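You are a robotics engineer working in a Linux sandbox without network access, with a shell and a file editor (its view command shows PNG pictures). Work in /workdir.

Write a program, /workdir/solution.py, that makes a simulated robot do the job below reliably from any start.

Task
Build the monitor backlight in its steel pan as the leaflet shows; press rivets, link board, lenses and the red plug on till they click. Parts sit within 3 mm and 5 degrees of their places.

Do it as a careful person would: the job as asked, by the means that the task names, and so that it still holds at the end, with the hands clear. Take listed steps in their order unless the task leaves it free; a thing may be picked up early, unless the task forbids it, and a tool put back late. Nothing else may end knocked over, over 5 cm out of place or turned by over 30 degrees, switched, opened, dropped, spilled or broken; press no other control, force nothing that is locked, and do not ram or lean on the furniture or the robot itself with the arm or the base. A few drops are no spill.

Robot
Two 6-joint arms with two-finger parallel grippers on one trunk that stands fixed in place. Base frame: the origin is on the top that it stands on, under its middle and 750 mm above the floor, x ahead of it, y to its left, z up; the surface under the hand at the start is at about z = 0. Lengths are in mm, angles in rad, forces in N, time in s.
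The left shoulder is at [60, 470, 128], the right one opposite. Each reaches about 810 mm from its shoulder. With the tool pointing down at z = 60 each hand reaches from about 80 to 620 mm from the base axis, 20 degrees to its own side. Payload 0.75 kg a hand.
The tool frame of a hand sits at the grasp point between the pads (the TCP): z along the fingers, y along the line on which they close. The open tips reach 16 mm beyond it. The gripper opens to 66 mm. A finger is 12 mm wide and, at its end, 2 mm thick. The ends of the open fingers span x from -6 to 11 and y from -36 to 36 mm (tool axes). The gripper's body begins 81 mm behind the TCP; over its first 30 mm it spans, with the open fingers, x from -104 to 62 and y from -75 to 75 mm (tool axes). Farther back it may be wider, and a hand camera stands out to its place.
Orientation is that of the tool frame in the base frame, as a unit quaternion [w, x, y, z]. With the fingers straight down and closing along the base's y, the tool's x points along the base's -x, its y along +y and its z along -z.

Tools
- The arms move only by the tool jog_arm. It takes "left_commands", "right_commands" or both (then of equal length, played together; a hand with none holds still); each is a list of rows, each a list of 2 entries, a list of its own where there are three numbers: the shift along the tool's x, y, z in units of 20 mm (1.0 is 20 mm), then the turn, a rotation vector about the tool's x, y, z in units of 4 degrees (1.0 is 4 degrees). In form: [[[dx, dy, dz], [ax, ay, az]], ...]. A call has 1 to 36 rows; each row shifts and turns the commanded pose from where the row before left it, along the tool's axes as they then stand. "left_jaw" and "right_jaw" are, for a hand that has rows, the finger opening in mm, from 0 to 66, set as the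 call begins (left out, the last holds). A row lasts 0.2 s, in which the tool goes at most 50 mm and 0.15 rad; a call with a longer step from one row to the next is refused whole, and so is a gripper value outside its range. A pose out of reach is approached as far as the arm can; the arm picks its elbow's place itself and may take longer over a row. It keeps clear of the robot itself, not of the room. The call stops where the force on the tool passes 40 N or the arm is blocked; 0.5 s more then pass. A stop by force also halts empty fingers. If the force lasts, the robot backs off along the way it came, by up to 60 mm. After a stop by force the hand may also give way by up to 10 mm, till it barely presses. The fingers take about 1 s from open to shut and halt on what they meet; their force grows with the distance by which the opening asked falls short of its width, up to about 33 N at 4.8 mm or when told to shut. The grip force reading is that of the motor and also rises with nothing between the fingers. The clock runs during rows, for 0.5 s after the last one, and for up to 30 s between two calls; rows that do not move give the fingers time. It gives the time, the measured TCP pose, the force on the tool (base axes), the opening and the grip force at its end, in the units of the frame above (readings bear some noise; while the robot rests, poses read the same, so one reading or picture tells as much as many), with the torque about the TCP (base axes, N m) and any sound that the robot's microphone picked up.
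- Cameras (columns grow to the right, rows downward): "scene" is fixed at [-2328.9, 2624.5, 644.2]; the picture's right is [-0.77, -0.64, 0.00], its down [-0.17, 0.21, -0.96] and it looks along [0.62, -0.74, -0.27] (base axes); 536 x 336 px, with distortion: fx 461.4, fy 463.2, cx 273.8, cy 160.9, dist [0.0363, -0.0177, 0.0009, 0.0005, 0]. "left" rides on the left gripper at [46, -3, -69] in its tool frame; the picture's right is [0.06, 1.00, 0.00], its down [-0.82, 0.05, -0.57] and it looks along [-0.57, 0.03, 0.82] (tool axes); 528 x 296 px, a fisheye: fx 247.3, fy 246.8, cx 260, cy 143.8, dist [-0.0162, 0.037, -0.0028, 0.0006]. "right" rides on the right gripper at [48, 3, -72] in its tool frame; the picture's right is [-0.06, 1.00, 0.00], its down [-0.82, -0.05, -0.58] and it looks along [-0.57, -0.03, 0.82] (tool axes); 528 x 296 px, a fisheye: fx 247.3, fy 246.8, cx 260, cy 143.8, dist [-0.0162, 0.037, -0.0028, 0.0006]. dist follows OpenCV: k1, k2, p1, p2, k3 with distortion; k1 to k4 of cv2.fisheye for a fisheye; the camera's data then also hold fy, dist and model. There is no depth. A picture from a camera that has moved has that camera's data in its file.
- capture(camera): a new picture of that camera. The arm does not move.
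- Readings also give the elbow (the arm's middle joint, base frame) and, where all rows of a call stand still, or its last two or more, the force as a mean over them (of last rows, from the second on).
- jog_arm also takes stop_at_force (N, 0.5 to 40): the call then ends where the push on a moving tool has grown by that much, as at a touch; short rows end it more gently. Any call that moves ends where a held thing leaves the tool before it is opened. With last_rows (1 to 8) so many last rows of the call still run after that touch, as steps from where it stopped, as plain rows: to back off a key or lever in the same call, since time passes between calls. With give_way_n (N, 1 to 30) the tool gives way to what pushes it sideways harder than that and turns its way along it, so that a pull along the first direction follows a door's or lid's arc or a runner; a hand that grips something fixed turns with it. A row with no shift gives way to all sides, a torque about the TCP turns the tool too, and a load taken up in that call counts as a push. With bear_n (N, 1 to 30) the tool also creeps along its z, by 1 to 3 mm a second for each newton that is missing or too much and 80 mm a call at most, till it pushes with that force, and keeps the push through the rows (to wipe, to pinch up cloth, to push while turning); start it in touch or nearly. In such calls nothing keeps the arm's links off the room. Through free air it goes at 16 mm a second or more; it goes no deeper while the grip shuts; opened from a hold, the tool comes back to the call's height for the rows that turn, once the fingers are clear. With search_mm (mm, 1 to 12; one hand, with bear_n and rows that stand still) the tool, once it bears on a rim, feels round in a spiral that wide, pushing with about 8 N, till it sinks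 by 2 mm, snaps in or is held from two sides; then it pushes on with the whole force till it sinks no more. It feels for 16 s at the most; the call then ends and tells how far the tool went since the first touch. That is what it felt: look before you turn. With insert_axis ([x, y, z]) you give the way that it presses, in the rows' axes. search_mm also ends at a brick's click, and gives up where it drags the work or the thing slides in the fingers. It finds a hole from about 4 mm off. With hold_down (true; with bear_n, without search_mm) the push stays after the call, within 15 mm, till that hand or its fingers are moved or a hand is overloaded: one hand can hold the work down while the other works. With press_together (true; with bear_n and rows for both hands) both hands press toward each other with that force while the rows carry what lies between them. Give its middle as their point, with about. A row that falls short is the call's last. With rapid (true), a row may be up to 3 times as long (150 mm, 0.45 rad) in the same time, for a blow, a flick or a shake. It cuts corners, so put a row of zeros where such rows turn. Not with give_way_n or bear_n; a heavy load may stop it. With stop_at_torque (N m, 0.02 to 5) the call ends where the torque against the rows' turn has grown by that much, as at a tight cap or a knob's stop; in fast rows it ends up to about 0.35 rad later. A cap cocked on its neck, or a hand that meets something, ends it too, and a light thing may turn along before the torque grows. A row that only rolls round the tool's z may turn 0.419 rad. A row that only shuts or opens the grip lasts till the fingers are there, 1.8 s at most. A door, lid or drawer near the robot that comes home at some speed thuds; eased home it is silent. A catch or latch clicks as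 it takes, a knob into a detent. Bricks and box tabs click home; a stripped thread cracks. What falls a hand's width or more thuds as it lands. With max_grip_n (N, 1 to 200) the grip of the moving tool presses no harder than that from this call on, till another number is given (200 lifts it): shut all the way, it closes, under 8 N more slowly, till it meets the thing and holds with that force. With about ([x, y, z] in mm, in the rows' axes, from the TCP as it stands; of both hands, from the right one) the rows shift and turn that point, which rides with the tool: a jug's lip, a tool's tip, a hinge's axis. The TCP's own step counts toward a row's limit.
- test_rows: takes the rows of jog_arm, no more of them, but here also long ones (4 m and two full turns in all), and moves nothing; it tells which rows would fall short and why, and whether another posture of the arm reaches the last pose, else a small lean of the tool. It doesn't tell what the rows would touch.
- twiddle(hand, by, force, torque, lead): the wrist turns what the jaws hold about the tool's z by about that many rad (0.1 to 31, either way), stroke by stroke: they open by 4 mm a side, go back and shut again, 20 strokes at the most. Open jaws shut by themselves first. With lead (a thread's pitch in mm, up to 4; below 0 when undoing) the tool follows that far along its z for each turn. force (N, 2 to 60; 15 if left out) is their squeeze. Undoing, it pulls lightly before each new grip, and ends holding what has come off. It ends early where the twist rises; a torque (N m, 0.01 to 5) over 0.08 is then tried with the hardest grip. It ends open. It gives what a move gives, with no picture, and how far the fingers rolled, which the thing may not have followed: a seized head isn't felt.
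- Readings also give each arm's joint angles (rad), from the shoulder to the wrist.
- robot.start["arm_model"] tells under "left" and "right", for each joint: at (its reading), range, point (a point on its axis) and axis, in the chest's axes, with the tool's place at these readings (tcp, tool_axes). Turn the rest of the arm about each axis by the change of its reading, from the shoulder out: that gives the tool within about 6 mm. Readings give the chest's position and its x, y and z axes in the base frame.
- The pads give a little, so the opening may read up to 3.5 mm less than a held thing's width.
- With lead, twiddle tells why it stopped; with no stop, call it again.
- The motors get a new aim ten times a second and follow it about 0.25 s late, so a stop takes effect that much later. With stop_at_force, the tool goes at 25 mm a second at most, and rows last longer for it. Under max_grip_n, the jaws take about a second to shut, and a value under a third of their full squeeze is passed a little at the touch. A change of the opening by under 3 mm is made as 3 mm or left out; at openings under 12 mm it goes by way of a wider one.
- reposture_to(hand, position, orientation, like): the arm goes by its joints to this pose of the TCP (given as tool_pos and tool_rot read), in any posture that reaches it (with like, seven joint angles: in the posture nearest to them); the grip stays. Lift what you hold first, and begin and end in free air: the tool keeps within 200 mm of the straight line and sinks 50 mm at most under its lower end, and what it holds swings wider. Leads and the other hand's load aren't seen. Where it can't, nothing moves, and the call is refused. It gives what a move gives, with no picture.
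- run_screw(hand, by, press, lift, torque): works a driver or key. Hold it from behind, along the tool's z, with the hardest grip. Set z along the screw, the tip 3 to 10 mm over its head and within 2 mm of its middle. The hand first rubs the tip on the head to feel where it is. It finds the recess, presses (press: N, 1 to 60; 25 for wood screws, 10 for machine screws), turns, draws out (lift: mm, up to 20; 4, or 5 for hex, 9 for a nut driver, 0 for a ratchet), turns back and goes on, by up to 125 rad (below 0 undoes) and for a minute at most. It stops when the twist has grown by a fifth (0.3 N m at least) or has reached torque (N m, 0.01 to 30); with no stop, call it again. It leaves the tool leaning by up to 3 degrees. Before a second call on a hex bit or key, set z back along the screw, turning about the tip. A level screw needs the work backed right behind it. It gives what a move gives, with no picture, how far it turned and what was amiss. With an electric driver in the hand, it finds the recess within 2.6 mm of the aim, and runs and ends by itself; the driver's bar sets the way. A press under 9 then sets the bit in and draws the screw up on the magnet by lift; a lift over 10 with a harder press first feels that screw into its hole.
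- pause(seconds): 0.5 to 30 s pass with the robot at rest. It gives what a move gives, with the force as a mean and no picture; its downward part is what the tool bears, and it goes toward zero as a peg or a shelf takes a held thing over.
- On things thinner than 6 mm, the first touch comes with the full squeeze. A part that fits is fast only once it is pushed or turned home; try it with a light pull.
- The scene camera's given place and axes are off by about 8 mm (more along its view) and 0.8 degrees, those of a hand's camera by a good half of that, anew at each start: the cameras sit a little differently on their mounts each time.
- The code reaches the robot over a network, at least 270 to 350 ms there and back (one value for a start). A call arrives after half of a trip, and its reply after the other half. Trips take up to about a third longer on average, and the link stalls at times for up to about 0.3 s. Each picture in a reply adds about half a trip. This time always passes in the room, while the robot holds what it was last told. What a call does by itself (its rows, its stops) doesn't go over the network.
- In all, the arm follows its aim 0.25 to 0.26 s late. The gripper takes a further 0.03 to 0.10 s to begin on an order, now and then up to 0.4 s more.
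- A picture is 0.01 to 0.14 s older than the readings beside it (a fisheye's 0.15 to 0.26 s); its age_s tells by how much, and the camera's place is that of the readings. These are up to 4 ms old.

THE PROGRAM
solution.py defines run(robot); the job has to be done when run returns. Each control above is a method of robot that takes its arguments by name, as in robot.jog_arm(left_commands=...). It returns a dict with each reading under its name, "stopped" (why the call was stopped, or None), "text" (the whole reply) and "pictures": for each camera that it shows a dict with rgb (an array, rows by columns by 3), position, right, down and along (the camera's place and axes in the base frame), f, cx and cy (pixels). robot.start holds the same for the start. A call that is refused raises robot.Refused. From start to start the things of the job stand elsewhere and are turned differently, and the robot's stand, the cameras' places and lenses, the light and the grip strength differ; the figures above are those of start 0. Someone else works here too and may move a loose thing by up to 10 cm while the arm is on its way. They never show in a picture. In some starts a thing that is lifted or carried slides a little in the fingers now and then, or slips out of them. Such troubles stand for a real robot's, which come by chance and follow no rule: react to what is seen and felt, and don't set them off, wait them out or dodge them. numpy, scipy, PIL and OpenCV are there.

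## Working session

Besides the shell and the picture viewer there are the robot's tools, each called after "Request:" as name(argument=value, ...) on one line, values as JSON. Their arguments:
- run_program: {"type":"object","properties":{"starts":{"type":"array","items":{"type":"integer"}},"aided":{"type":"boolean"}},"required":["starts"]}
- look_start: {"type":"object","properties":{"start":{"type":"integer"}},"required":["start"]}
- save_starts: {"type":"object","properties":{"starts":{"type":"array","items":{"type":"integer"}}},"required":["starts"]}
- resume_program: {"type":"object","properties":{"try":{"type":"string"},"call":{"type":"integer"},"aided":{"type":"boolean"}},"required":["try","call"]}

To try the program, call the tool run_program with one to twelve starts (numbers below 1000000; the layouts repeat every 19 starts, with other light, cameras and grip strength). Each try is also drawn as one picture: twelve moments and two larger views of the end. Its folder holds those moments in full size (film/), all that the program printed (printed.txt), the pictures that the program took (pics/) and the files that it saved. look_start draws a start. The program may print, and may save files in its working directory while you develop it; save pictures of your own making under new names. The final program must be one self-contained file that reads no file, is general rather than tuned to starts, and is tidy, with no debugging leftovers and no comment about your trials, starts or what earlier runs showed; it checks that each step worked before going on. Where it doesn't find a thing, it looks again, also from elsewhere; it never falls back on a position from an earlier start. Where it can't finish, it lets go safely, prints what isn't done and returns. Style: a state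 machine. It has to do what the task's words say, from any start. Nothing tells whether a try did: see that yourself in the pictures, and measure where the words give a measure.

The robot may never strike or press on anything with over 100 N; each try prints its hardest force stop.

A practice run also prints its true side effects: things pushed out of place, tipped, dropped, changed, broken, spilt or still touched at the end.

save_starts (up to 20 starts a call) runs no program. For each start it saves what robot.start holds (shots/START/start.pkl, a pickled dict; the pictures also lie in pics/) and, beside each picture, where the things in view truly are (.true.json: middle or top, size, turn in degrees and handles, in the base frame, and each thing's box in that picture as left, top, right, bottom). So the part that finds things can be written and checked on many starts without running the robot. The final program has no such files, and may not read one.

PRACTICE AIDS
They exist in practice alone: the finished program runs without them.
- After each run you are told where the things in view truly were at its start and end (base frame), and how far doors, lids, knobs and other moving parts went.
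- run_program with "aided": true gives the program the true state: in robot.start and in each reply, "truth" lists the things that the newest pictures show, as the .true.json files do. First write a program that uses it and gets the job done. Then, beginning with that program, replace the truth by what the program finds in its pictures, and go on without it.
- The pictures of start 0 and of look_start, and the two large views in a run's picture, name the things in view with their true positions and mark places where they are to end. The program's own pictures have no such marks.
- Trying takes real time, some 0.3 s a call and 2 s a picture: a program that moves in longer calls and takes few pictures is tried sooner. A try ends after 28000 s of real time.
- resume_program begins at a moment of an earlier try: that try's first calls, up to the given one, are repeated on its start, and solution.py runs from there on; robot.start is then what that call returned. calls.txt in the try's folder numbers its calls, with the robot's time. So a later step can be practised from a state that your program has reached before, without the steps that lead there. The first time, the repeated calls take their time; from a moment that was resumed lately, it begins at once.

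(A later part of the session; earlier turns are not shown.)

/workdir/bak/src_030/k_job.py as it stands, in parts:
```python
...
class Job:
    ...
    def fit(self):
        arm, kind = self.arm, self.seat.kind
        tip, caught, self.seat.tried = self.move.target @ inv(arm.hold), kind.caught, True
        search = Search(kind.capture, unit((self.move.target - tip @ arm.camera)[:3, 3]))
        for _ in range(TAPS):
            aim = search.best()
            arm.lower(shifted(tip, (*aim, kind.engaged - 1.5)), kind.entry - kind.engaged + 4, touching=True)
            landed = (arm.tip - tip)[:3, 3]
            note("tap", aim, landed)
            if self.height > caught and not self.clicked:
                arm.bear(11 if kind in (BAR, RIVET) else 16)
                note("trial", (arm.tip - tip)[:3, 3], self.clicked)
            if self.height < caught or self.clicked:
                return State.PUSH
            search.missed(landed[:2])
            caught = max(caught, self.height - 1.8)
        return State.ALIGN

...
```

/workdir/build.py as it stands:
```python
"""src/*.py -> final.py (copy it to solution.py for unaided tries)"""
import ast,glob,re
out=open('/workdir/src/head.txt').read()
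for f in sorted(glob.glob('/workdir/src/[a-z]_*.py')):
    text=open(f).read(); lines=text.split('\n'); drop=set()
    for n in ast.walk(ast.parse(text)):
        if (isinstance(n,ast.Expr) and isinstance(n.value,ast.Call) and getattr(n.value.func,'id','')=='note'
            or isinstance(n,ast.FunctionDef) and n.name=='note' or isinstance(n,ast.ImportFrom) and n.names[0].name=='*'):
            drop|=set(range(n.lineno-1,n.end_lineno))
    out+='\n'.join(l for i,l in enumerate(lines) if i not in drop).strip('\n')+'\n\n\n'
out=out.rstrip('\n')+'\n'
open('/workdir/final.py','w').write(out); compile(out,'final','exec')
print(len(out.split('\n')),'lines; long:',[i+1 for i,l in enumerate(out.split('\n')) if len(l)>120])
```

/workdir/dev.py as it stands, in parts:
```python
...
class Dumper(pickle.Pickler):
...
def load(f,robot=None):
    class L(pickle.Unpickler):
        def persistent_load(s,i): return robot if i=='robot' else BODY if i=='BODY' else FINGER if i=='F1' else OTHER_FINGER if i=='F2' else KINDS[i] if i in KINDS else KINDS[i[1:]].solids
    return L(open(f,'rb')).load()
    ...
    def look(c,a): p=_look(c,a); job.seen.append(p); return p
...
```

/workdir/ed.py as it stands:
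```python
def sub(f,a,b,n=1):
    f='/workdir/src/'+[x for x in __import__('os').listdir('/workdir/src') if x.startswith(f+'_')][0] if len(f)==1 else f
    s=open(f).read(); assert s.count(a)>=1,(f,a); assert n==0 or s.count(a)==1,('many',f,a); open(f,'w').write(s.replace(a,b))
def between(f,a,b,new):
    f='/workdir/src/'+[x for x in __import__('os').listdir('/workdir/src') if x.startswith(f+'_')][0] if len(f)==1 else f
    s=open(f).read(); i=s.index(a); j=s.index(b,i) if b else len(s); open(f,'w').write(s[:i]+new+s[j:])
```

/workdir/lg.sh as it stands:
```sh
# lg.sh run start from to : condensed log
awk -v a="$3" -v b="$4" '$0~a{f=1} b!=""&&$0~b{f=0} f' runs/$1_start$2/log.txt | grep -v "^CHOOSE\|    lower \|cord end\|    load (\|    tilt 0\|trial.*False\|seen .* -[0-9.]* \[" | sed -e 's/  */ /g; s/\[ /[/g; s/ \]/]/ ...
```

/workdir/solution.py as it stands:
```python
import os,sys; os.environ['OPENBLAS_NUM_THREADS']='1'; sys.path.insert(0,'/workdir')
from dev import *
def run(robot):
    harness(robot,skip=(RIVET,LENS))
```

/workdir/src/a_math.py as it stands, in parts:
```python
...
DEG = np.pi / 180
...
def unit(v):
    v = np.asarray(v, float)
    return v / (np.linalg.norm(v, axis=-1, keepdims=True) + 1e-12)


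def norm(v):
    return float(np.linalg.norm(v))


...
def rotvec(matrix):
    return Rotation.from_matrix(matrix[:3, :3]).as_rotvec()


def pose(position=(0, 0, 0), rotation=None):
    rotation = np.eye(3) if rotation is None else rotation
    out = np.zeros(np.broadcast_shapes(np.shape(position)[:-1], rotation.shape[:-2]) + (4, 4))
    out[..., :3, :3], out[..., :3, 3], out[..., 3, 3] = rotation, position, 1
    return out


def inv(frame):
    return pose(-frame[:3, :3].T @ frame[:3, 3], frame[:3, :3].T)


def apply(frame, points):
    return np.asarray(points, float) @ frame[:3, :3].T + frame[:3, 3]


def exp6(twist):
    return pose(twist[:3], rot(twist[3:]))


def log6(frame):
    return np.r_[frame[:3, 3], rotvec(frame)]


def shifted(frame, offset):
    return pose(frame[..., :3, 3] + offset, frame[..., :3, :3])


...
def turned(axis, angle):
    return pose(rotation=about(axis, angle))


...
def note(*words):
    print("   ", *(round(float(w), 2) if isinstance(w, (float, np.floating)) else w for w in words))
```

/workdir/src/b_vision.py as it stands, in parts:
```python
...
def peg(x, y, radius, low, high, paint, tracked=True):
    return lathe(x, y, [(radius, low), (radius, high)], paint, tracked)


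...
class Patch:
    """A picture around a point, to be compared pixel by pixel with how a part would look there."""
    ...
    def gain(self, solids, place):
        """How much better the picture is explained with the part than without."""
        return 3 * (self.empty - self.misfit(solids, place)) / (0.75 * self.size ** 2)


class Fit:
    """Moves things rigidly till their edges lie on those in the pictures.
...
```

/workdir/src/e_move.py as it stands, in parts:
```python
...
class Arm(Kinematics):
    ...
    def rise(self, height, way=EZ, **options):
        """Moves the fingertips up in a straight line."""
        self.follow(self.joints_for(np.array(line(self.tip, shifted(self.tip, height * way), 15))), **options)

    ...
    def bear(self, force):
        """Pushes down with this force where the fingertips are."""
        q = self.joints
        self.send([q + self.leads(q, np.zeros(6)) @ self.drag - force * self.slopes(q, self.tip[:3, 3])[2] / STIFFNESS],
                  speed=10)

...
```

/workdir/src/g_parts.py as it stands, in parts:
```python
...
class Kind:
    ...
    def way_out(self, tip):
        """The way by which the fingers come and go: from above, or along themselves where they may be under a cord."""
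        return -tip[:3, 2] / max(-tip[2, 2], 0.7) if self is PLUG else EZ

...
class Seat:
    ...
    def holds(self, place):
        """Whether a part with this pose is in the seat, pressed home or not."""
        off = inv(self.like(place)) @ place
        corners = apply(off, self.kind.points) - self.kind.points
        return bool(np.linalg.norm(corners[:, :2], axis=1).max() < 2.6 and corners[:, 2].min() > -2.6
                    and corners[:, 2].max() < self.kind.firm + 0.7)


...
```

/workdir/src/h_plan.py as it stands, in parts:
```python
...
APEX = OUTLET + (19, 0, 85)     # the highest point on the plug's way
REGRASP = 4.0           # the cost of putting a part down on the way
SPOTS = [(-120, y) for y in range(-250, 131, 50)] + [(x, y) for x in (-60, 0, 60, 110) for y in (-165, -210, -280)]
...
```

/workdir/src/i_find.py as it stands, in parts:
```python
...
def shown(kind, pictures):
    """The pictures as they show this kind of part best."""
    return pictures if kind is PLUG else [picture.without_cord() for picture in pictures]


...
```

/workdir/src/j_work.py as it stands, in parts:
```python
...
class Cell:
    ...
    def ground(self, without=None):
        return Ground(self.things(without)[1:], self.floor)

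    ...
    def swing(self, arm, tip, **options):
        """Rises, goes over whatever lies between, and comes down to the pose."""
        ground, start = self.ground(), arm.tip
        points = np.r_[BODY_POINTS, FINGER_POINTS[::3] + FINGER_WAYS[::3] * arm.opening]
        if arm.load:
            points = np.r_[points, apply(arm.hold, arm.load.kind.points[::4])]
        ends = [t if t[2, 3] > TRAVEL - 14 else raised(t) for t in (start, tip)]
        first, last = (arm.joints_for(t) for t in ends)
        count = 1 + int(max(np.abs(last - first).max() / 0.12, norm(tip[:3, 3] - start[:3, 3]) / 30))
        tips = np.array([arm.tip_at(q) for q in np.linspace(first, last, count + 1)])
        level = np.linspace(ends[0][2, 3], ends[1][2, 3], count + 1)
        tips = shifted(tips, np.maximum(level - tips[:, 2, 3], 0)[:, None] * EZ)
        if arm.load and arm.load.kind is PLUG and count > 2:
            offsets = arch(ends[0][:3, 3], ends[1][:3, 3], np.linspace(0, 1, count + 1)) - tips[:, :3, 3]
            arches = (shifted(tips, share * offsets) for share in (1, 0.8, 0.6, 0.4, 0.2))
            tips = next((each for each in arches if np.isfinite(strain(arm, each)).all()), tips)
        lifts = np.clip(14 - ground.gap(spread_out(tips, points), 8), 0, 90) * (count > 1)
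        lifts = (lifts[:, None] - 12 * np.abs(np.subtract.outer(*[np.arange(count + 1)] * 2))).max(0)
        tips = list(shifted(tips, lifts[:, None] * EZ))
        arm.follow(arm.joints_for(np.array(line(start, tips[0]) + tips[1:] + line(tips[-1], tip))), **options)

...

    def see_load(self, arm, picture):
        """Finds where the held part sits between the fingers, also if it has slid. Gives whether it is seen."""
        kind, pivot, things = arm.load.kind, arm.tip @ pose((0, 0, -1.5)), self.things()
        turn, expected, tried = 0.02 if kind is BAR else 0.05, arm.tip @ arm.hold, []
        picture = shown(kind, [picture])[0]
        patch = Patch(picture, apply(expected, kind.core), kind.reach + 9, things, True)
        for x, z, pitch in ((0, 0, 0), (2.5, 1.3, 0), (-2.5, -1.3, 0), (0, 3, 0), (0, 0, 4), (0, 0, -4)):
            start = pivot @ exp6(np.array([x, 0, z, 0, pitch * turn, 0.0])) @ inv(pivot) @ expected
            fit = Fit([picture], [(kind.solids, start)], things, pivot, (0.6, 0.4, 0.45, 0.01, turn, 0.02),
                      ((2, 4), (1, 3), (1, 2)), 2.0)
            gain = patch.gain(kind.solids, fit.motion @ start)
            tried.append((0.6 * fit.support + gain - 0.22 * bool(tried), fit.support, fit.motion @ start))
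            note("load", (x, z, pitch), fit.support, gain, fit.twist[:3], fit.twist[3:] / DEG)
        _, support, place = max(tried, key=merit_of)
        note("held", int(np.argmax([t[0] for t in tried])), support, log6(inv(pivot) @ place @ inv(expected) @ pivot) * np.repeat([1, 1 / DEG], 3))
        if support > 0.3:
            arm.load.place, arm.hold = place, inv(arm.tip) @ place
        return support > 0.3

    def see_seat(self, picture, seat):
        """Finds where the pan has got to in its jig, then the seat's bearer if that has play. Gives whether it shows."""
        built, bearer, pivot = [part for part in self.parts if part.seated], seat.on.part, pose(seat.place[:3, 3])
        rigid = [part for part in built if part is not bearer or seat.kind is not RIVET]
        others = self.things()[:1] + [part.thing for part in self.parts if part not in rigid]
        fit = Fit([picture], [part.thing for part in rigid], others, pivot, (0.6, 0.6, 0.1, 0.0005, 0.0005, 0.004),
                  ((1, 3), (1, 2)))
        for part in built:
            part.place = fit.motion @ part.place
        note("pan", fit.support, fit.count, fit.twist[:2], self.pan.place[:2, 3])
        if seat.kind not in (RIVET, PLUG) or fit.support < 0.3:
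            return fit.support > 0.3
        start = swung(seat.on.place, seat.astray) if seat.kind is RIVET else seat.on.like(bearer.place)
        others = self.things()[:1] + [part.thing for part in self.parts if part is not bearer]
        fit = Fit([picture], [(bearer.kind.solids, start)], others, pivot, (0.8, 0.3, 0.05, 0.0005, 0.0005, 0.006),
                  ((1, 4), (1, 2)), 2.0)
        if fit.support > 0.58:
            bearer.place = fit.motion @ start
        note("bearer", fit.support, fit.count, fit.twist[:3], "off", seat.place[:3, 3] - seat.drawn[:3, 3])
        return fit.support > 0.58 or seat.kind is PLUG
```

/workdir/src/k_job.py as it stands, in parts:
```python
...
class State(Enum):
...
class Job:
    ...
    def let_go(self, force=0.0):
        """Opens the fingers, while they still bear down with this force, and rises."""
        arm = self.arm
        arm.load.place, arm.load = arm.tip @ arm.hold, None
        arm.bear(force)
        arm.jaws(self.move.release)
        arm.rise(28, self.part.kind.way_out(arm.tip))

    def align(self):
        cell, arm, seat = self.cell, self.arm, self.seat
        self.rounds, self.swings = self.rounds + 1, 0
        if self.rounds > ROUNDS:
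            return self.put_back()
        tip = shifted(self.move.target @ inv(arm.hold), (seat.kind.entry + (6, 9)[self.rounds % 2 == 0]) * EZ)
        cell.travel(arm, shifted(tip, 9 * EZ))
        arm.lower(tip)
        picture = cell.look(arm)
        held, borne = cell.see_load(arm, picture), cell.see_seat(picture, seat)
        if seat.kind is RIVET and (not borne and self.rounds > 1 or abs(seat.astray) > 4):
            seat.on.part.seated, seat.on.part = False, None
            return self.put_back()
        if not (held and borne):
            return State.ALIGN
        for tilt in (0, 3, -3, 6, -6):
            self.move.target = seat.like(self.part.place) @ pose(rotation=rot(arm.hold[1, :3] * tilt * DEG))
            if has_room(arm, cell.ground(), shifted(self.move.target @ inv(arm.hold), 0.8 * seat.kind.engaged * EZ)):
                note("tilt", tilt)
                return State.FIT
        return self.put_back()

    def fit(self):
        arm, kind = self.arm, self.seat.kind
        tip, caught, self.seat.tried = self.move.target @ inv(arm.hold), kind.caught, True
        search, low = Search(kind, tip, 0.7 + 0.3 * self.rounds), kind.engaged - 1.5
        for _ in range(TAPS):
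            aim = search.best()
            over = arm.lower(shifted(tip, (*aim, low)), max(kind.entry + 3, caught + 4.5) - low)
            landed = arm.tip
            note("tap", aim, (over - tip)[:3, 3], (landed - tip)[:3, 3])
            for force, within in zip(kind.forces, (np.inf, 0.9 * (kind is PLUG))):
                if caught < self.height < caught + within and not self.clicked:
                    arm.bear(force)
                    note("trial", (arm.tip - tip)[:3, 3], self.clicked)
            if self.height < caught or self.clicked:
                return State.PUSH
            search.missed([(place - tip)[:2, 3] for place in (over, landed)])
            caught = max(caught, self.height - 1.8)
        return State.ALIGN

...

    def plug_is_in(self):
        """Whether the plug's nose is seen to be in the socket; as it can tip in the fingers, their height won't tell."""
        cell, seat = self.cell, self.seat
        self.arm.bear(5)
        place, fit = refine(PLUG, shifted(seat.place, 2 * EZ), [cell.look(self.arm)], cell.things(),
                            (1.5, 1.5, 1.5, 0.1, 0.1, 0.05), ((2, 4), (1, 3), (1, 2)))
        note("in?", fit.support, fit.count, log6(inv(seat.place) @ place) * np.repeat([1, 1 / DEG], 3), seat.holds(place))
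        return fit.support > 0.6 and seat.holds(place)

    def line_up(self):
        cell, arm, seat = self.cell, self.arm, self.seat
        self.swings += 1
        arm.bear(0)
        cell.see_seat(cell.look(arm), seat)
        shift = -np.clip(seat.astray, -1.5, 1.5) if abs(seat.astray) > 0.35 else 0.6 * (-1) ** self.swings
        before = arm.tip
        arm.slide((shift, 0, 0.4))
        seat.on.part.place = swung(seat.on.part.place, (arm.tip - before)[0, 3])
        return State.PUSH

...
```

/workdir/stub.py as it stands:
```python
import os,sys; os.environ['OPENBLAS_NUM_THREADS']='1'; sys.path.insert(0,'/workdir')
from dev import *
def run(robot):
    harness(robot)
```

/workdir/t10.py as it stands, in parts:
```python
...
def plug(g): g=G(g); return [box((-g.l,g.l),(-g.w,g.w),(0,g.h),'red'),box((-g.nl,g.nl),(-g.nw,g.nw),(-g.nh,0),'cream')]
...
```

```bash
cd /workdir; cat pl.sh; cat > t105.py <<'E'
import re,glob
for d in sorted(glob.glob('/workdir/runs/03[1-9]_start*')):
    log=open(d+'/log.txt').read()
    for m in re.finditer(r'^FIT plug.*?(?=^(?:ALIGN|CHECK|RECOVER|LAY))',log,re.M|re.S):
        out=[]
        for l in m[0].split('\n'):
            l=l.strip(); nums=re.findall(r'-?\d+\.\d*',l)
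            if l.startswith('tap'): out.append(f'T{float(nums[-1]):.1f}')
            elif l.startswith('trial'): out.append(f't{float(nums[2]):.1f}'+('*' if 'True' in l else '')+(f'(xy{(float(nums[0])**2+float(nums[1])**2)**.5:.0f})'))
            elif l.startswith('push'): out.append(f'p{float(nums[-1]):.1f}'+('*' if 'True' in l else ''))
        print(d.split('/')[-1].replace('start',''),' '.join(out)[:200])
E
python3 t105.py
```

```text
# plug part of a log
W=${W:-330} bash lg.sh $1 $2 0 2000 | grep -E '^[A-Z_]+ plug' | sed -E 's/\| seen plug [^|]*//g; s/\| confirm [^|]*//g; s/\| pan [^|]*//g'
031_100 T5.2 p4.8 p4.5
031_100 T6.6 t3.0(xy1) p2.6 p-0.9*
031_101 T5.6 t3.5(xy1) p3.1 p-0.5*
031_102 T6.0 t4.3(xy0) p2.3 p-1.4*
031_103 T6.8 t6.7(xy0) T6.0 t3.6(xy2) p3.3 p0.4*
031_106 T5.7 t4.8(xy1) p4.1 p3.2
031_106 T6.5 t2.7(xy0) p-0.3*
031_107 T8.0 t7.1(xy1) T7.2 t7.1(xy1) T6.9 t4.5(xy1) p1.1*
031_95 T8.2 t7.8(xy1) T8.2 t8.0(xy3) T8.0 t7.9(xy2) T8.0 t7.9(xy2) T6.9 t6.8(xy0) T7.9 t7.7(xy2) T7.7 t7.7(xy3) T7.7 t7.6(xy3)
031_95 T6.2 t6.1(xy0) T7.3 t6.5(xy2) T7.5 t7.5(xy1) T6.8 t6.5(xy2) T7.2 t7.2(xy2) T7.5 t7.4(xy3) T7.7 t7.4(xy7) T7.3 t7.2(xy3)
031_95 T7.3 t6.6(xy2) T7.4 t6.8(xy2) T6.7 t6.7(xy3) T7.4 t6.7(xy1) T6.8 t6.8(xy1) T6.6 t6.6(xy2) T5.9 t5.5(xy2) T8.0 t6.7(xy9)
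031_95 T6.8 t6.1(xy1) T5.5 t4.7(xy1) p4.7 p-0.2*
031_96 T3.6 p3.5 p-2.4*
031_97 T6.5 t4.3(xy1) p3.9 p0.9*
031_98 T5.4 t4.7(xy0) p4.5 p-1.4*
031_99 T6.6 t5.9(xy1) T7.2 t7.1(xy2) T6.2 t5.3(xy1) p3.4 p0.3*
032_108 T5.5 t4.7(xy1) p2.7 p-0.7*
032_109 T6.2 t6.4(xy1) T5.9 t5.9(xy1) t5.6(xy0) T5.5 t5.6(xy2) t5.6(xy2) T4.9 p5.0 p4.4 p3.1
032_109 T5.0 p5.2 p5.2 p4.5
032_109 T5.1 p5.3 p5.5 p5.0
032_109 T5.3 t3.8(xy2) p3.6 p0.3 p-0.6
032_110 T6.9 t6.8(xy1) T7.0 t6.6(xy1) T6.6 t3.1(xy1) p-1.3*
032_111 T5.4 t4.0(xy0) p3.9 p3.6 p-1.8*
032_112 T5.8 t5.7(xy9) t5.5(xy9) T5.6 t5.4(xy7) t5.4(xy7) T5.4 t5.2(xy6) p5.3 p5.2 p3.2
032_112 T7.0 t4.9(xy5) p4.9 p4.9 p4.6
032_112 T7.4 t2.9(xy7) p2.8 p2.4 p-1.7
032_112 T7.2 t5.3(xy1) p3.3 p1.6 p0.4
032_113 T6.3 t4.0(xy1) p3.8 p0.7 p-1.1*
032_114 T2.1 p-6.8
032_114 T2.7 p-6.4
032_119 T5.9 t5.3(xy1) t5.0(xy1) p4.3 p3.8 p0.3
032_119 T6.5 t6.3(xy2) T6.1 t5.9(xy2) t5.7(xy2) T5.8 t5.7(xy2) t5.6(xy2) T4.8 p3.3 p-0.2*
032_122 T6.1 t6.0(xy1) t5.5(xy1) T6.5 t6.4(xy1) T6.2 t6.0(xy1) t2.2(xy4) p0.4 p-4.5
032_122 T6.0 t4.4(xy0) p2.9 p-0.2*
032_123 T6.8 t6.4(xy2) T6.6 t5.8(xy1) t0.2*(xy1)
032_124 T7.3 t6.4(xy2) T7.6 t7.5(xy2) T7.2 t7.2(xy0) T6.7 t4.8(xy2) p4.5 p2.3 p0.8*
032_126 T14.6 t10.5(xy18) T13.0 t8.0(xy18) p4.5 p2.3 p-4.5
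032_126 T10.3 t10.3(xy1) T10.2 t10.2(xy2) T10.5 t10.5(xy1) T10.4 t10.4(xy1) T10.3 t10.2(xy2) T10.6 t10.5(xy2) T10.2 t10.2(xy1) T10.2 t10.2(xy1)
032_126 T10.4 t10.4(xy0) T10.7 t10.7(xy2) T10.4 t10.4(xy2) T10.4 t10.4(xy2) T10.1 t10.0(xy3) T10.3 t10.2(xy3) T10.4 t10.4(xy0) T10.5 t10.5(xy3)
032_126 T10.0 t10.0(xy1) T10.6 t10.6(xy1) T10.4 t10.4(xy4) T9.7 t9.7(xy2) t9.6(xy2) T10.4 t10.4(xy1) T9.8 t9.8(xy2) T10.5 t10.5(xy1) T9.9 t9.9(xy1)
032_126 T9.9 t9.9(xy0) T9.9 t9.9(xy1) T10.0 t10.0(xy2) T9.9 t9.9(xy2) T10.4 t10.4(xy4) T9.8 t9.8(xy2) T9.9 t9.9(xy1) T10.1 t10.1(xy3)
032_126 T11.0 t11.1(xy0) T11.1 t11.2(xy1) T11.1 t11.1(xy2) T11.1 t11.1(xy1) T10.9 t10.9(xy3) T10.9 t10.9(xy3) T11.1 t11.1(xy2) T10.9 t10.9(xy1)
032_126 T11.4 t11.3(xy1) T11.1 t11.1(xy2) T11.4 t11.4(xy1) T10.9 t10.9(xy2) T11.7 t11.7(xy3) T11.1 t11.1(xy3) T11.0 t11.0(xy3) T11.0 t11.0(xy1)
032_126 T11.2 t11.3(xy0) T11.1 t11.1(xy1) T11.2 t11.1(xy2) T11.3 t11.3(xy2) T11.1 t11.1(xy1) T11.3 t11.4(xy1) T11.0 t11.0(xy3) T11.1 t11.1(xy3)
032_126 T11.5 t11.5(xy0) T11.8 t11.9(xy2) T11.6 t11.6(xy2) T11.5 t11.6(xy2) T11.5 t11.5(xy3) T11.7 t11.7(xy1) T11.6 t11.6(xy3) T12.3 t11.7(xy2)
032_126 T11.2 t11.2(xy1) T11.1 t11.2(xy1) T11.2 t11.2(xy1) T11.2 t11.2(xy1) T11.0 t11.0(xy2) T10.9 t10.9(xy3) T10.8 t10.8(xy1) T11.1 t11.1(xy2)
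032_126 T11.4 t11.4(xy2) T11.1 t11.1(xy1) T11.3 t11.3(xy1) T11.1 t11.1(xy2) T11.2 t11.2(xy2) T11.3 t11.3(xy2) T11.1 t11.1(xy1) T11.2 t11.2(xy3)
032_126 T11.5 t11.5(xy1) T11.2 t11.2(xy1) T11.2 t11.2(xy1) T10.9 t10.9(xy3) T11.3 t11.3(xy1) T11.3 t11.3(xy3) T11.2 t11.3(xy3) T11.1 t11.2(xy2)
033_131 T8.2 t7.8(xy1) T7.9 t7.7(xy1) T7.7 t7.6(xy1) T7.9 t7.8(xy1) T8.0 t7.9(xy2) T7.6 t7.4(xy2) T7.7 t7.6(xy1) T6.5 t6.4(xy4) t6.0(xy4) p5.6 p4.5 p2.5
033_131 T5.3 t3.3(xy1) p3.1 p0.1*
033_133 T10.3 t6.2(xy1) T6.1 t5.9(xy2) t5.7(xy2) T5.8 t5.6(xy0) t5.2(xy1) p5.0 p4.5 p0.8
033_133 T1.6 p0.7 p0.6 p-0.8
033_133 T2.1 p-1.5 p-1.7
033_133 T2.5 p-0.3 p-0.4 p-1.9
033_133 T4.0 p1.9 p-2.5*
033_135 T6.0 t4.3(xy1) p3.3 p0.1*
033_136 T8.0 t7.9(xy1) T6.8 t4.6(xy2) p4.1 p1.2*
033_144 T8.6 t8.4(xy1) T8.4 t8.3(xy1) T8.3 t8.3(xy1) T8.3 t8.2(xy1) T8.3 t8.1(xy1) T8.2 t-1.8(xy11)
033_144 T7.9 t7.8(xy2) T7.9 t7.7(xy1) T7.7 t7.5(xy2) T7.9 t7.7(xy1) T9.6 t7.5(xy2) T7.7 t7.5(xy3) T10.0 t9.8(xy1) T10.0 t9.8(xy1)
033_144 T9.8 t9.7(xy1) T9.7 t9.6(xy0) T9.8 t9.7(xy2) T9.8 t9.4(xy2) T9.5 t9.4(xy2) T9.7 t9.6(xy2) T9.4 t9.3(xy1) T10.0 t9.2(xy3)
033_144 T9.9 t9.6(xy0) T9.6 t9.5(xy1) T9.7 t9.6(xy2) T9.8 t9.6(xy2) T9.8 t9.6(xy2) T9.5 t5.0(xy7) p-7.5
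033_144 T6.7 t5.5(xy1) t-0.7*(xy1)
033_145 T8.0 t7.5(xy1) T7.5 t7.3(xy0) T5.9 t5.8(xy2) t4.1(xy3) p4.0 p3.3 p1.8
033_145 T4.4 p4.3 p4.0 p0.5
033_145 T2.0 p1.6 p1.4 p0.4
033_145 T3.1 p1.1 p0.8 p-0.1
033_145 T3.7 p-0.7 p-0.7 p-0.8
033_145 T3.5 p-0.5 p-0.7 p-0.7
033_145 T2.8 p-0.8 p-0.9 p-1.1
033_145 T5.9 t5.5(xy1) t-0.9*(xy2)
```

```bash
cd /workdir; cat ed.py; grep -n "def peg" -A6 src/*.py; grep -n "ROOT\|OUTLET" src/c_shapes.py; grep -n "def plug_shape" -A8 src/c_shapes.py; grep -n "def joints_for" -A16 src/d_arm.py; grep -n "class Patch" -A45 src/b_vision.py
```

```text
def sub(f,a,b,n=1):
    f='/workdir/src/'+[x for x in __import__('os').listdir('/workdir/src') if x.startswith(f+'_')][0] if len(f)==1 else f
    s=open(f).read(); assert s.count(a)>=1,(f,a); assert n==0 or s.count(a)==1,('many',f,a); open(f,'w').write(s.replace(a,b))
def between(f,a,b,new):
    f='/workdir/src/'+[x for x in __import__('os').listdir('/workdir/src') if x.startswith(f+'_')][0] if len(f)==1 else f
    s=open(f).read(); i=s.index(a); j=s.index(b,i) if b else len(s); open(f,'w').write(s[:i]+new+s[j:])
src/b_vision.py:63:def peg(x, y, radius, low, high, paint, tracked=True):
src/b_vision.py-64-    return lathe(x, y, [(radius, low), (radius, high)], paint, tracked)
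src/b_vision.py-65-
src/b_vision.py-66-
src/b_vision.py-67-class Picture:
src/b_vision.py-68-    """A fisheye picture; frame is the camera's pose in the frame that things are given in."""
src/b_vision.py-69-
11:OUTLET, ROOT = np.array([66.0, 70.0, 23.8]), np.array([8.9, 0.0, 8.0])      # the cord's ends, on the pan and the plug
82:def plug_shape():
83-    """Origin where the nose leaves the body, z away from the nose, x toward the cord."""
84-    half, corners = np.array([8.95, 5.9, 6.43]), box((-1, 1), (-1, 1), (-1, 1), "red").points
85-    body = [corner * (half - 0.7 * (1 - face)) + half * EZ for corner in corners for face in np.eye(3)]
86-    return [Solid(body, "red"), box((-6.1, 6.1), (-2.1, 2.1), (-6.8, 0), "cream")]
87-
88-
89-def finger_shape():
90-    """The finger on the +y side, shut. Origin between the fingers' ends, axes those of the tool."""
58:    def joints_for(self, tip):
59-        return self.solve(inv(self.base) @ tip @ inv(TIP)) - self.offsets
60-
61-    def slopes(self, q, point):
62-        """How a point that rides on the hand shifts, and how the hand turns, with each joint."""
63-        axes, points, _ = self.chain(q + self.offsets)
64-        axes = axes @ self.base[:3, :3].T
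65-        return np.r_[np.cross(axes, point - apply(self.base, points)).T, axes.T]
66-
67-    def view_slopes(self, q):
68-        """The camera's focus and how it moves with the joints' offsets, the base and the camera's mount."""
69-        focus = self.tip_at(q) @ self.camera @ FOCUS
70-        base = np.eye(6)
71-        base[:3, 3:] = np.cross(np.eye(3), focus[:3, 3]).T
72-        return focus, np.c_[np.kron(np.eye(2), focus[:3, :3].T) @ np.c_[self.slopes(q, focus[:3, 3]), base], np.eye(6)]
73-
74-    def calibrate(self, rounds=1):
287:class Patch:
288-    """A picture around a point, to be compared pixel by pixel with how a part would look there."""
289-    # The light: on the background, its slopes and the part's shadow; on the part, by its normal; gloss; a tint.
290-    USUAL = np.array([1.1, 0, 0, -0.9, 0.35, -0.2, 0.13, 0.65, 25, 15, 0, 0, 0])
291-    WEIGHTS = np.diag(40 / np.array([0.1, 0.1, 0.1, 0.3, 0.12, 0.12, 0.1, 0.2, 10, 10, 0.05, 0.05, 0.05]) ** 2)
292-    SUN = unit((-0.3, 0.2, 1))
293-
294-    def __init__(self, picture, middle, radius, things, fine):
295-        self.eye, self.fine = picture.frame[:3, 3], fine
296-        half = radius * picture.focal[0] / norm(middle - self.eye)
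297-        step = max(half / (24 if fine else 15), 1)
298-        offsets = np.stack(np.meshgrid(*[np.arange(-int(half / step), int(half / step) + 1) * step] * 2), -1)
299-        pixels, self.size = picture.project(middle).round() + offsets, len(offsets)
300-        self.rays, across = picture.rays(pixels).reshape(-1, 3), offsets.reshape(-1, 2) / half
301-        self.near, label, paint, normal = cast(self.eye, self.rays, things + picture.riders())
302-        self.points = self.eye + self.rays / np.maximum(self.near, 1e-3)[:, None]
303-        self.blur = np.hypot(picture.blur / step, 0.45)
304-        seen = picture.sample(pixels, cv2.GaussianBlur(picture.rgb, (0, 0), 0.45 * step))
305-        self.used = np.flatnonzero(picture.inside(pixels).ravel() & (np.linalg.norm(across, axis=1) < 1))
306-        behind = PAINT_RGB[paint] * (0.45 + 0.55 * np.clip(normal[:, 2:], 0, 1))
307-        for number in np.unique(label):
308-            mine = label == number
309-            behind[mine] = np.median(np.r_[seen.reshape(-1, 3)[mine], np.tile(behind[mine].mean(0), (20, 1))], 0)
310-        self.behind = np.float32(behind[..., None] * np.c_[np.ones(len(across)), across][:, None])
311-        level = seen.mean(-1)
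312-        self.noise = (1.5 + 0.015 * level + 0.2 * np.hypot(*np.gradient(level))).reshape(-1, 1)[self.used]
313-        self.seen = self.detail(seen).reshape(-1, 3)[self.used] / self.noise
314-        self.empty = self.misfit([], np.eye(4))
315-
316-    def detail(self, image):
317-        """A fine patch plays down smooth shading, which is never quite as expected."""
318-        return image - np.float32(0.8) * cv2.GaussianBlur(image, (9, 9), 2.0) if self.fine else image
319-
320-    def misfit(self, solids, place):
321-        """How badly the picture is explained with the part in this place, when the light is chosen well."""
322-        near, _, paint, normal = cast(self.eye, self.rays, [(solids, place)])
323-        mine, shadow = near > self.near, np.zeros(len(near))
324-        for solid in solids:
325-            to = apply(place, solid.centre) - self.points
326-            span = np.maximum(np.sum(to * to, 1), solid.bulk ** 2)
327-            shadow += solid.bulk ** 2 * np.maximum(to @ self.SUN, 0) ** 2 / span ** 2
328-        terms = np.zeros((len(near), 3, len(self.USUAL)), np.float32)
329-        terms[..., :3], terms[..., 3] = self.behind, self.behind[..., 0] * np.minimum(shadow, 1)[:, None]
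330-        colour, normal, rays = PAINT_RGB[paint[mine], :, None], normal[mine], self.rays[mine]
331-        facing, up = -np.sum(normal * rays, 1), np.maximum(normal[:, 2:], 0)
332-        gloss = np.c_[(1 - facing) ** 2, np.maximum(rays[:, 2] + 2 * facing * normal[:, 2], 0) ** 10]
```

```bash
cd /workdir; cat > e5.py <<'E'
from ed import *
between('j','    def see_load','    def see_seat','''    def see_load(self, arm, picture):
        """Finds where the held part sits between the fingers, also if it has slid. Gives whether it is seen."""
        kind, pads, things = arm.load.kind, arm.tip @ pose((0, 0, -1.5)), self.things()
        turn, expected = 0.02 if kind is BAR else 0.05, arm.tip @ arm.hold
        picture, core = shown(kind, [picture])[0], apply(expected, kind.core)
        patch = Patch(picture, core, kind.reach + 9, things, True)

        def fitted(start, pivot, sigma):
            fit = Fit([picture], [(kind.solids, start)], things, pivot, sigma, ((2, 4), (1, 3), (1, 2)), 2.0)
            return 0.6 * fit.support + patch.gain(kind.solids, fit.motion @ start), fit.support, fit.motion @ start

        slides = ((0, 0, 0), (2.5, 1.3, 0), (-2.5, -1.3, 0), (0, 3, 0), (0, 0, 4), (0, 0, -4))
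        tried = [fitted(pads @ exp6(np.array([x, 0, z, 0, pitch * turn, 0.0])) @ inv(pads) @ expected, pads,
                        (0.6, 0.4, 0.45, 0.01, turn, 0.02)) for x, z, pitch in slides]
        best = max(tried, key=merit_of)
        _, support, place = best if best[0] > tried[0][0] + (0.15 if kind is PLUG else 0.22) else tried[0]
        if kind is PLUG:                    # the cord, or a push beside the socket, can tip it by any angle
            rough, pivot = Patch(picture, core, kind.reach + 9, things, False), pose(core, pads[:3, :3])
            shifts = np.outer(np.linspace(-6, 6, 9), unit(np.cross(core - picture.frame[:3, 3], pads[:3, 1])))
            for tipped in pivot @ turned(1, np.arange(-108, 109, 12) * DEG) @ inv(pivot) @ expected:
                start = max((shifted(tipped, shift) for shift in shifts), key=lambda p: rough.gain(kind.solids, p))
                tried.append(fitted(start, pose(apply(start, kind.core), pads[:3, :3]), (1.5, 0.4, 1.5, 0.01, 0.1, 0.02)))
            far = np.array([norm(rotvec(inv(expected) @ each[2])) > 0.3 for each in tried])
            winner = np.argmax([each[0] for each in tried] - 0.07 * far)
            _, support, place = tried[winner] if far[winner] else (0, support, place)
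        note("held", support, log6(inv(pads) @ place @ inv(expected) @ pads) * np.repeat([1, 1 / DEG], 3))
        if support > 0.3:
            arm.load.place, arm.hold = place, inv(arm.tip) @ place
        return support > 0.3

''')
sub('j','''        ground, start = self.ground(), arm.tip
''','''        ground, start, carries_plug = self.ground(), arm.tip, arm.load and arm.load.kind is PLUG
        if not carries_plug:
            ground.add(CORD_ROOM, pose((0, 0, 25 * self.seats[-1].tried)))
''')
sub('j','if arm.load and arm.load.kind is PLUG and count > 2:','if carries_plug and count > 2:')
sub('h','''REGRASP = 4.0 ''','''CORD_ROOM = peg(70, 85, 75, 0, 60, "any")[0]       # where the cord may stand up; higher, once the plug is in the pan
REGRASP = 4.0 ''')
between('k','            for force, within in zip','            if self.height < caught or','''            if self.height > caught and not self.clicked:
                arm.bear(kind.forces[0])
                note("trial", (arm.tip - tip)[:3, 3], self.clicked)
            yields = (landed - arm.tip)[2, 3] > 0.35
            if kind is PLUG and yields and caught < self.height < caught + 0.9 and not self.clicked:
                arm.bear(kind.forces[1])
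                note("trial", (arm.tip - tip)[:3, 3], self.clicked)
''')
between('k','    def plug_is_in','    def line_up','''    def plug_is_in(self):
        """Whether the plug is seen to be in its socket; as it can tip in the fingers, their height won't tell."""
        arm = self.arm
        arm.bear(5)
        seen = self.cell.see_load(arm, self.cell.look(arm))
        note("in?", seen, log6(inv(self.seat.place) @ arm.tip @ arm.hold) * np.repeat([1, 1 / DEG], 3), self.seat.holds(arm.tip @ arm.hold))
        return seen and self.seat.holds(arm.tip @ arm.hold)

''')
sub('k','''        picture = cell.look(arm)
        held, borne''','''        picture, hold = cell.look(arm), arm.hold
        held, borne''')
sub('k','''        if not (held and borne):
            return State.ALIGN
''','''        if not (held and borne):
            return State.ALIGN
''')
sub('k','''                note("tilt", tilt)
                return State.FIT
''','''                note("tilt", tilt)
                return State.ALIGN if norm(rotvec(inv(hold) @ arm.hold)) > 0.3 else State.FIT
''')
sub('k','arm.rise(28, self.part.kind.way_out(arm.tip))','arm.rise(36 if self.part.kind is PLUG else 28, self.part.kind.way_out(arm.tip))')
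E
python3 e5.py; grep -n "def lathe" -A8 src/b_vision.py; cat src/a_math.py | sed -n 1,106p | grep -n "def " ; cat > t106.py <<'E'
from dev import *
import contextlib
sg=lambda P:round(np.arctan2(P[1,2],P[2,2])/DEG)
out=[]
for f in sorted(glob.glob('/tmp/heldp/*.pkl')):
    job,p,c,tilt,yaw=load(f); arm=job.arm; pri=arm.tip@arm.hold
    if '_126_' in f or '_112_' in f and f[-5]=='0': continue
    with contextlib.redirect_stdout(io.StringIO()): ok=job.cell.see_load(arm,p)
    e=arm.tip@arm.hold
    out.append(f'{f[15:-4]} T{tilt} {round(np.arccos(e[2,2])/DEG)} e{norm(c-apply(e,PLUG.middle)):.1f}'+('' if ok else ' NO'))
print(' | '.join(out))
E
time python3 t106.py
```

```text
55:def lathe(x, y, outline, paint, tracked=True, sides=20):
56-    """An upright body of revolution; outline lists (radius, height)."""
57-    turn = (np.arange(sides) + 0.5) * 2 * np.pi / sides
58-    grow = 1 + (np.pi / sides) ** 2 / 3
59-    return Solid([(x + grow * r * np.cos(t), y + grow * r * np.sin(t), z) for r, z in outline for t in turn],
60-                 paint, tracked)
61-
62-
63-def peg(x, y, radius, low, high, paint, tracked=True):
17:def unit(v):
22:def norm(v):
26:def merit_of(entry):
30:def rot(vector):
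34:def rotvec(matrix):
38:def pose(position=(0, 0, 0), rotation=None):
45:def inv(frame):
49:def apply(frame, points):
53:def exp6(twist):
57:def log6(frame):
61:def shifted(frame, offset):
65:def wrap(angle, period=2 * np.pi):
69:def about(axis, angle):
80:def turned(axis, angle):
84:def pointing(heading, lean=0.0):
89:def spread_out(frames, points):
94:def rotations_of(vectors):
98:def line(start, end, step=30.0):
105:def note(*words):Traceback (most recent call last):
  File "/workdir/t106.py", line 1, in <module>
    from dev import *
  File "/workdir/dev.py", line 3, in <module>
    globals().update({k:v for k,v in vars(importlib.import_module(os.path.basename(sorted(glob.glob('/workdir/src/[a-z]_*.py'))[-1])[:-3])).items() if not k.startswith('__')})
                                          ~~~~~~~~~~~~~~~~~~~~~~~^^^^^^^^^^^^^^^^^^^^^^^^^^^^^^^^^^^^^^^^^^^^^^^^^^^^^^^^^^^^^^^^^^^^^^^^^
    return _bootstrap._gcd_import(name[level:], package, level)
           ~~~~~~~~~~~~~~~~~~~~~~^^^^^^^^^^^^^^^^^^^^^^^^^^^^^^
  File "/workdir/src/k_job.py", line 1, in <module>
    from j_work import *
  File "/workdir/src/j_work.py", line 1, in <module>
    from i_find import *
  File "/workdir/src/i_find.py", line 1, in <module>
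    from h_plan import *
  File "/workdir/src/h_plan.py", line 7, in <module>
    CORD_ROOM = peg(70, 85, 75, 0, 60, "any")[0]       # where the cord may stand up; higher, once the plug is in the pan
                ~~~~~~~~~~~~~~~~~~~~~~~~~~~~~^^^
TypeError: 'Solid' object is not subscriptable

real	0m1.244s
user	0m1.360s
sys	0m0.040s
```

```bash
cd /workdir; python3 -c "
from ed import *
sub('h','0, 60, \"any\")[0]       #','0, 60, \"any\")       #')"; time python3 t106.py
```

```text
100_965_1 T1 1 e2.5 | 100_985_0 T2 1 e0.5 | 101_574_1 T2 2 e0.5 | 102_563_1 T1 4 e0.4 | 103_755_1 T1 2 e0.4 | 106_518_1 T3 2 e1.2 | 106_602_1 T1 1 e0.3 | 107_764_1 T5 9 e0.4 | 95_749_1 T6 2 e1.5 | 95_849_0 T1 1 e0.6 | 95_923_0 T4 1 e0.7 | 95_992_0 T3 1 e0.7 | 96_624_1 T0 1 e0.8 | 97_604_1 T2 1 e1.7 | 98_526_1 T1 0 e0.3 | 99_580_1 T2 1 e1.1 | 108_495_1 T1 1 e1.0 | 109_617_1 T1 1 e0.4 | 109_659_0 T15 4 e2.1 | 109_673_0 T1 2 e2.2 | 109_694_0 T7 3 e1.3 | 110_570_1 T1 6 e0.9 | 111_534_1 T3 3 e0.9 | 112_735_1 T5 7 e0.7 | 112_959_1 T3 9 e2.3 | 113_627_1 T7 3 e0.8 | 114_795_1 T32 35 e1.3 | 114_831_1 T101 100 e1.7 | 119_542_1 T1 1 e0.6 | 119_579_1 T5 5 e1.6 | 122_496_1 T3 3 e0.5 | 122_571_1 T2 4 e1.1 | 123_501_1 T1 1 e1.2 | 124_654_1 T1 1 e0.5 | 131_231_1 T1 0 e1.1 | 131_387_1 T1 1 e0.6 | 133_226_1 T26 28 e1.1 | 133_259_0 T61 60 e0.9 | 133_273_0 T72 69 e0.7 | 133_287_0 T75 72 e0.9 | 133_345_1 T4 5 e0.7 | 135_228_1 T1 1 e0.3 | 136_406_1 T2 2 e1.1 | 144_204_1 T23 21 e0.9 | 144_273_0 T38 53 e5.0 | 144_335_0 T41 38 e1.9 | 144_386_0 T44 49 e1.5 | 144_591_1 T7 4 e0.8 | 145_240_1 T3 2 e2.9 | 145_273_0 T25 15 e1.2 | 145_288_0 T35 35 e1.6 | 145_327_1 T104 0 e6.1 | 145_345_0 T99 98 e1.4 | 145_364_0 T94 90 e1.7 | 145_378_0 T95 100 e1.1 | 145_461_1 T2 2 e1.2
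real	0m58.331s
user	0m58.125s
sys	0m0.175s
```

```bash
cd /workdir; cp stub.py solution.py; cp -r src bak/src_034; python3 build.py
```

```text
2385 lines; long: [216, 444, 1035, 1091, 1353, 1633, 1651, 1696, 1724, 1952, 1987, 1996, 2159]
```

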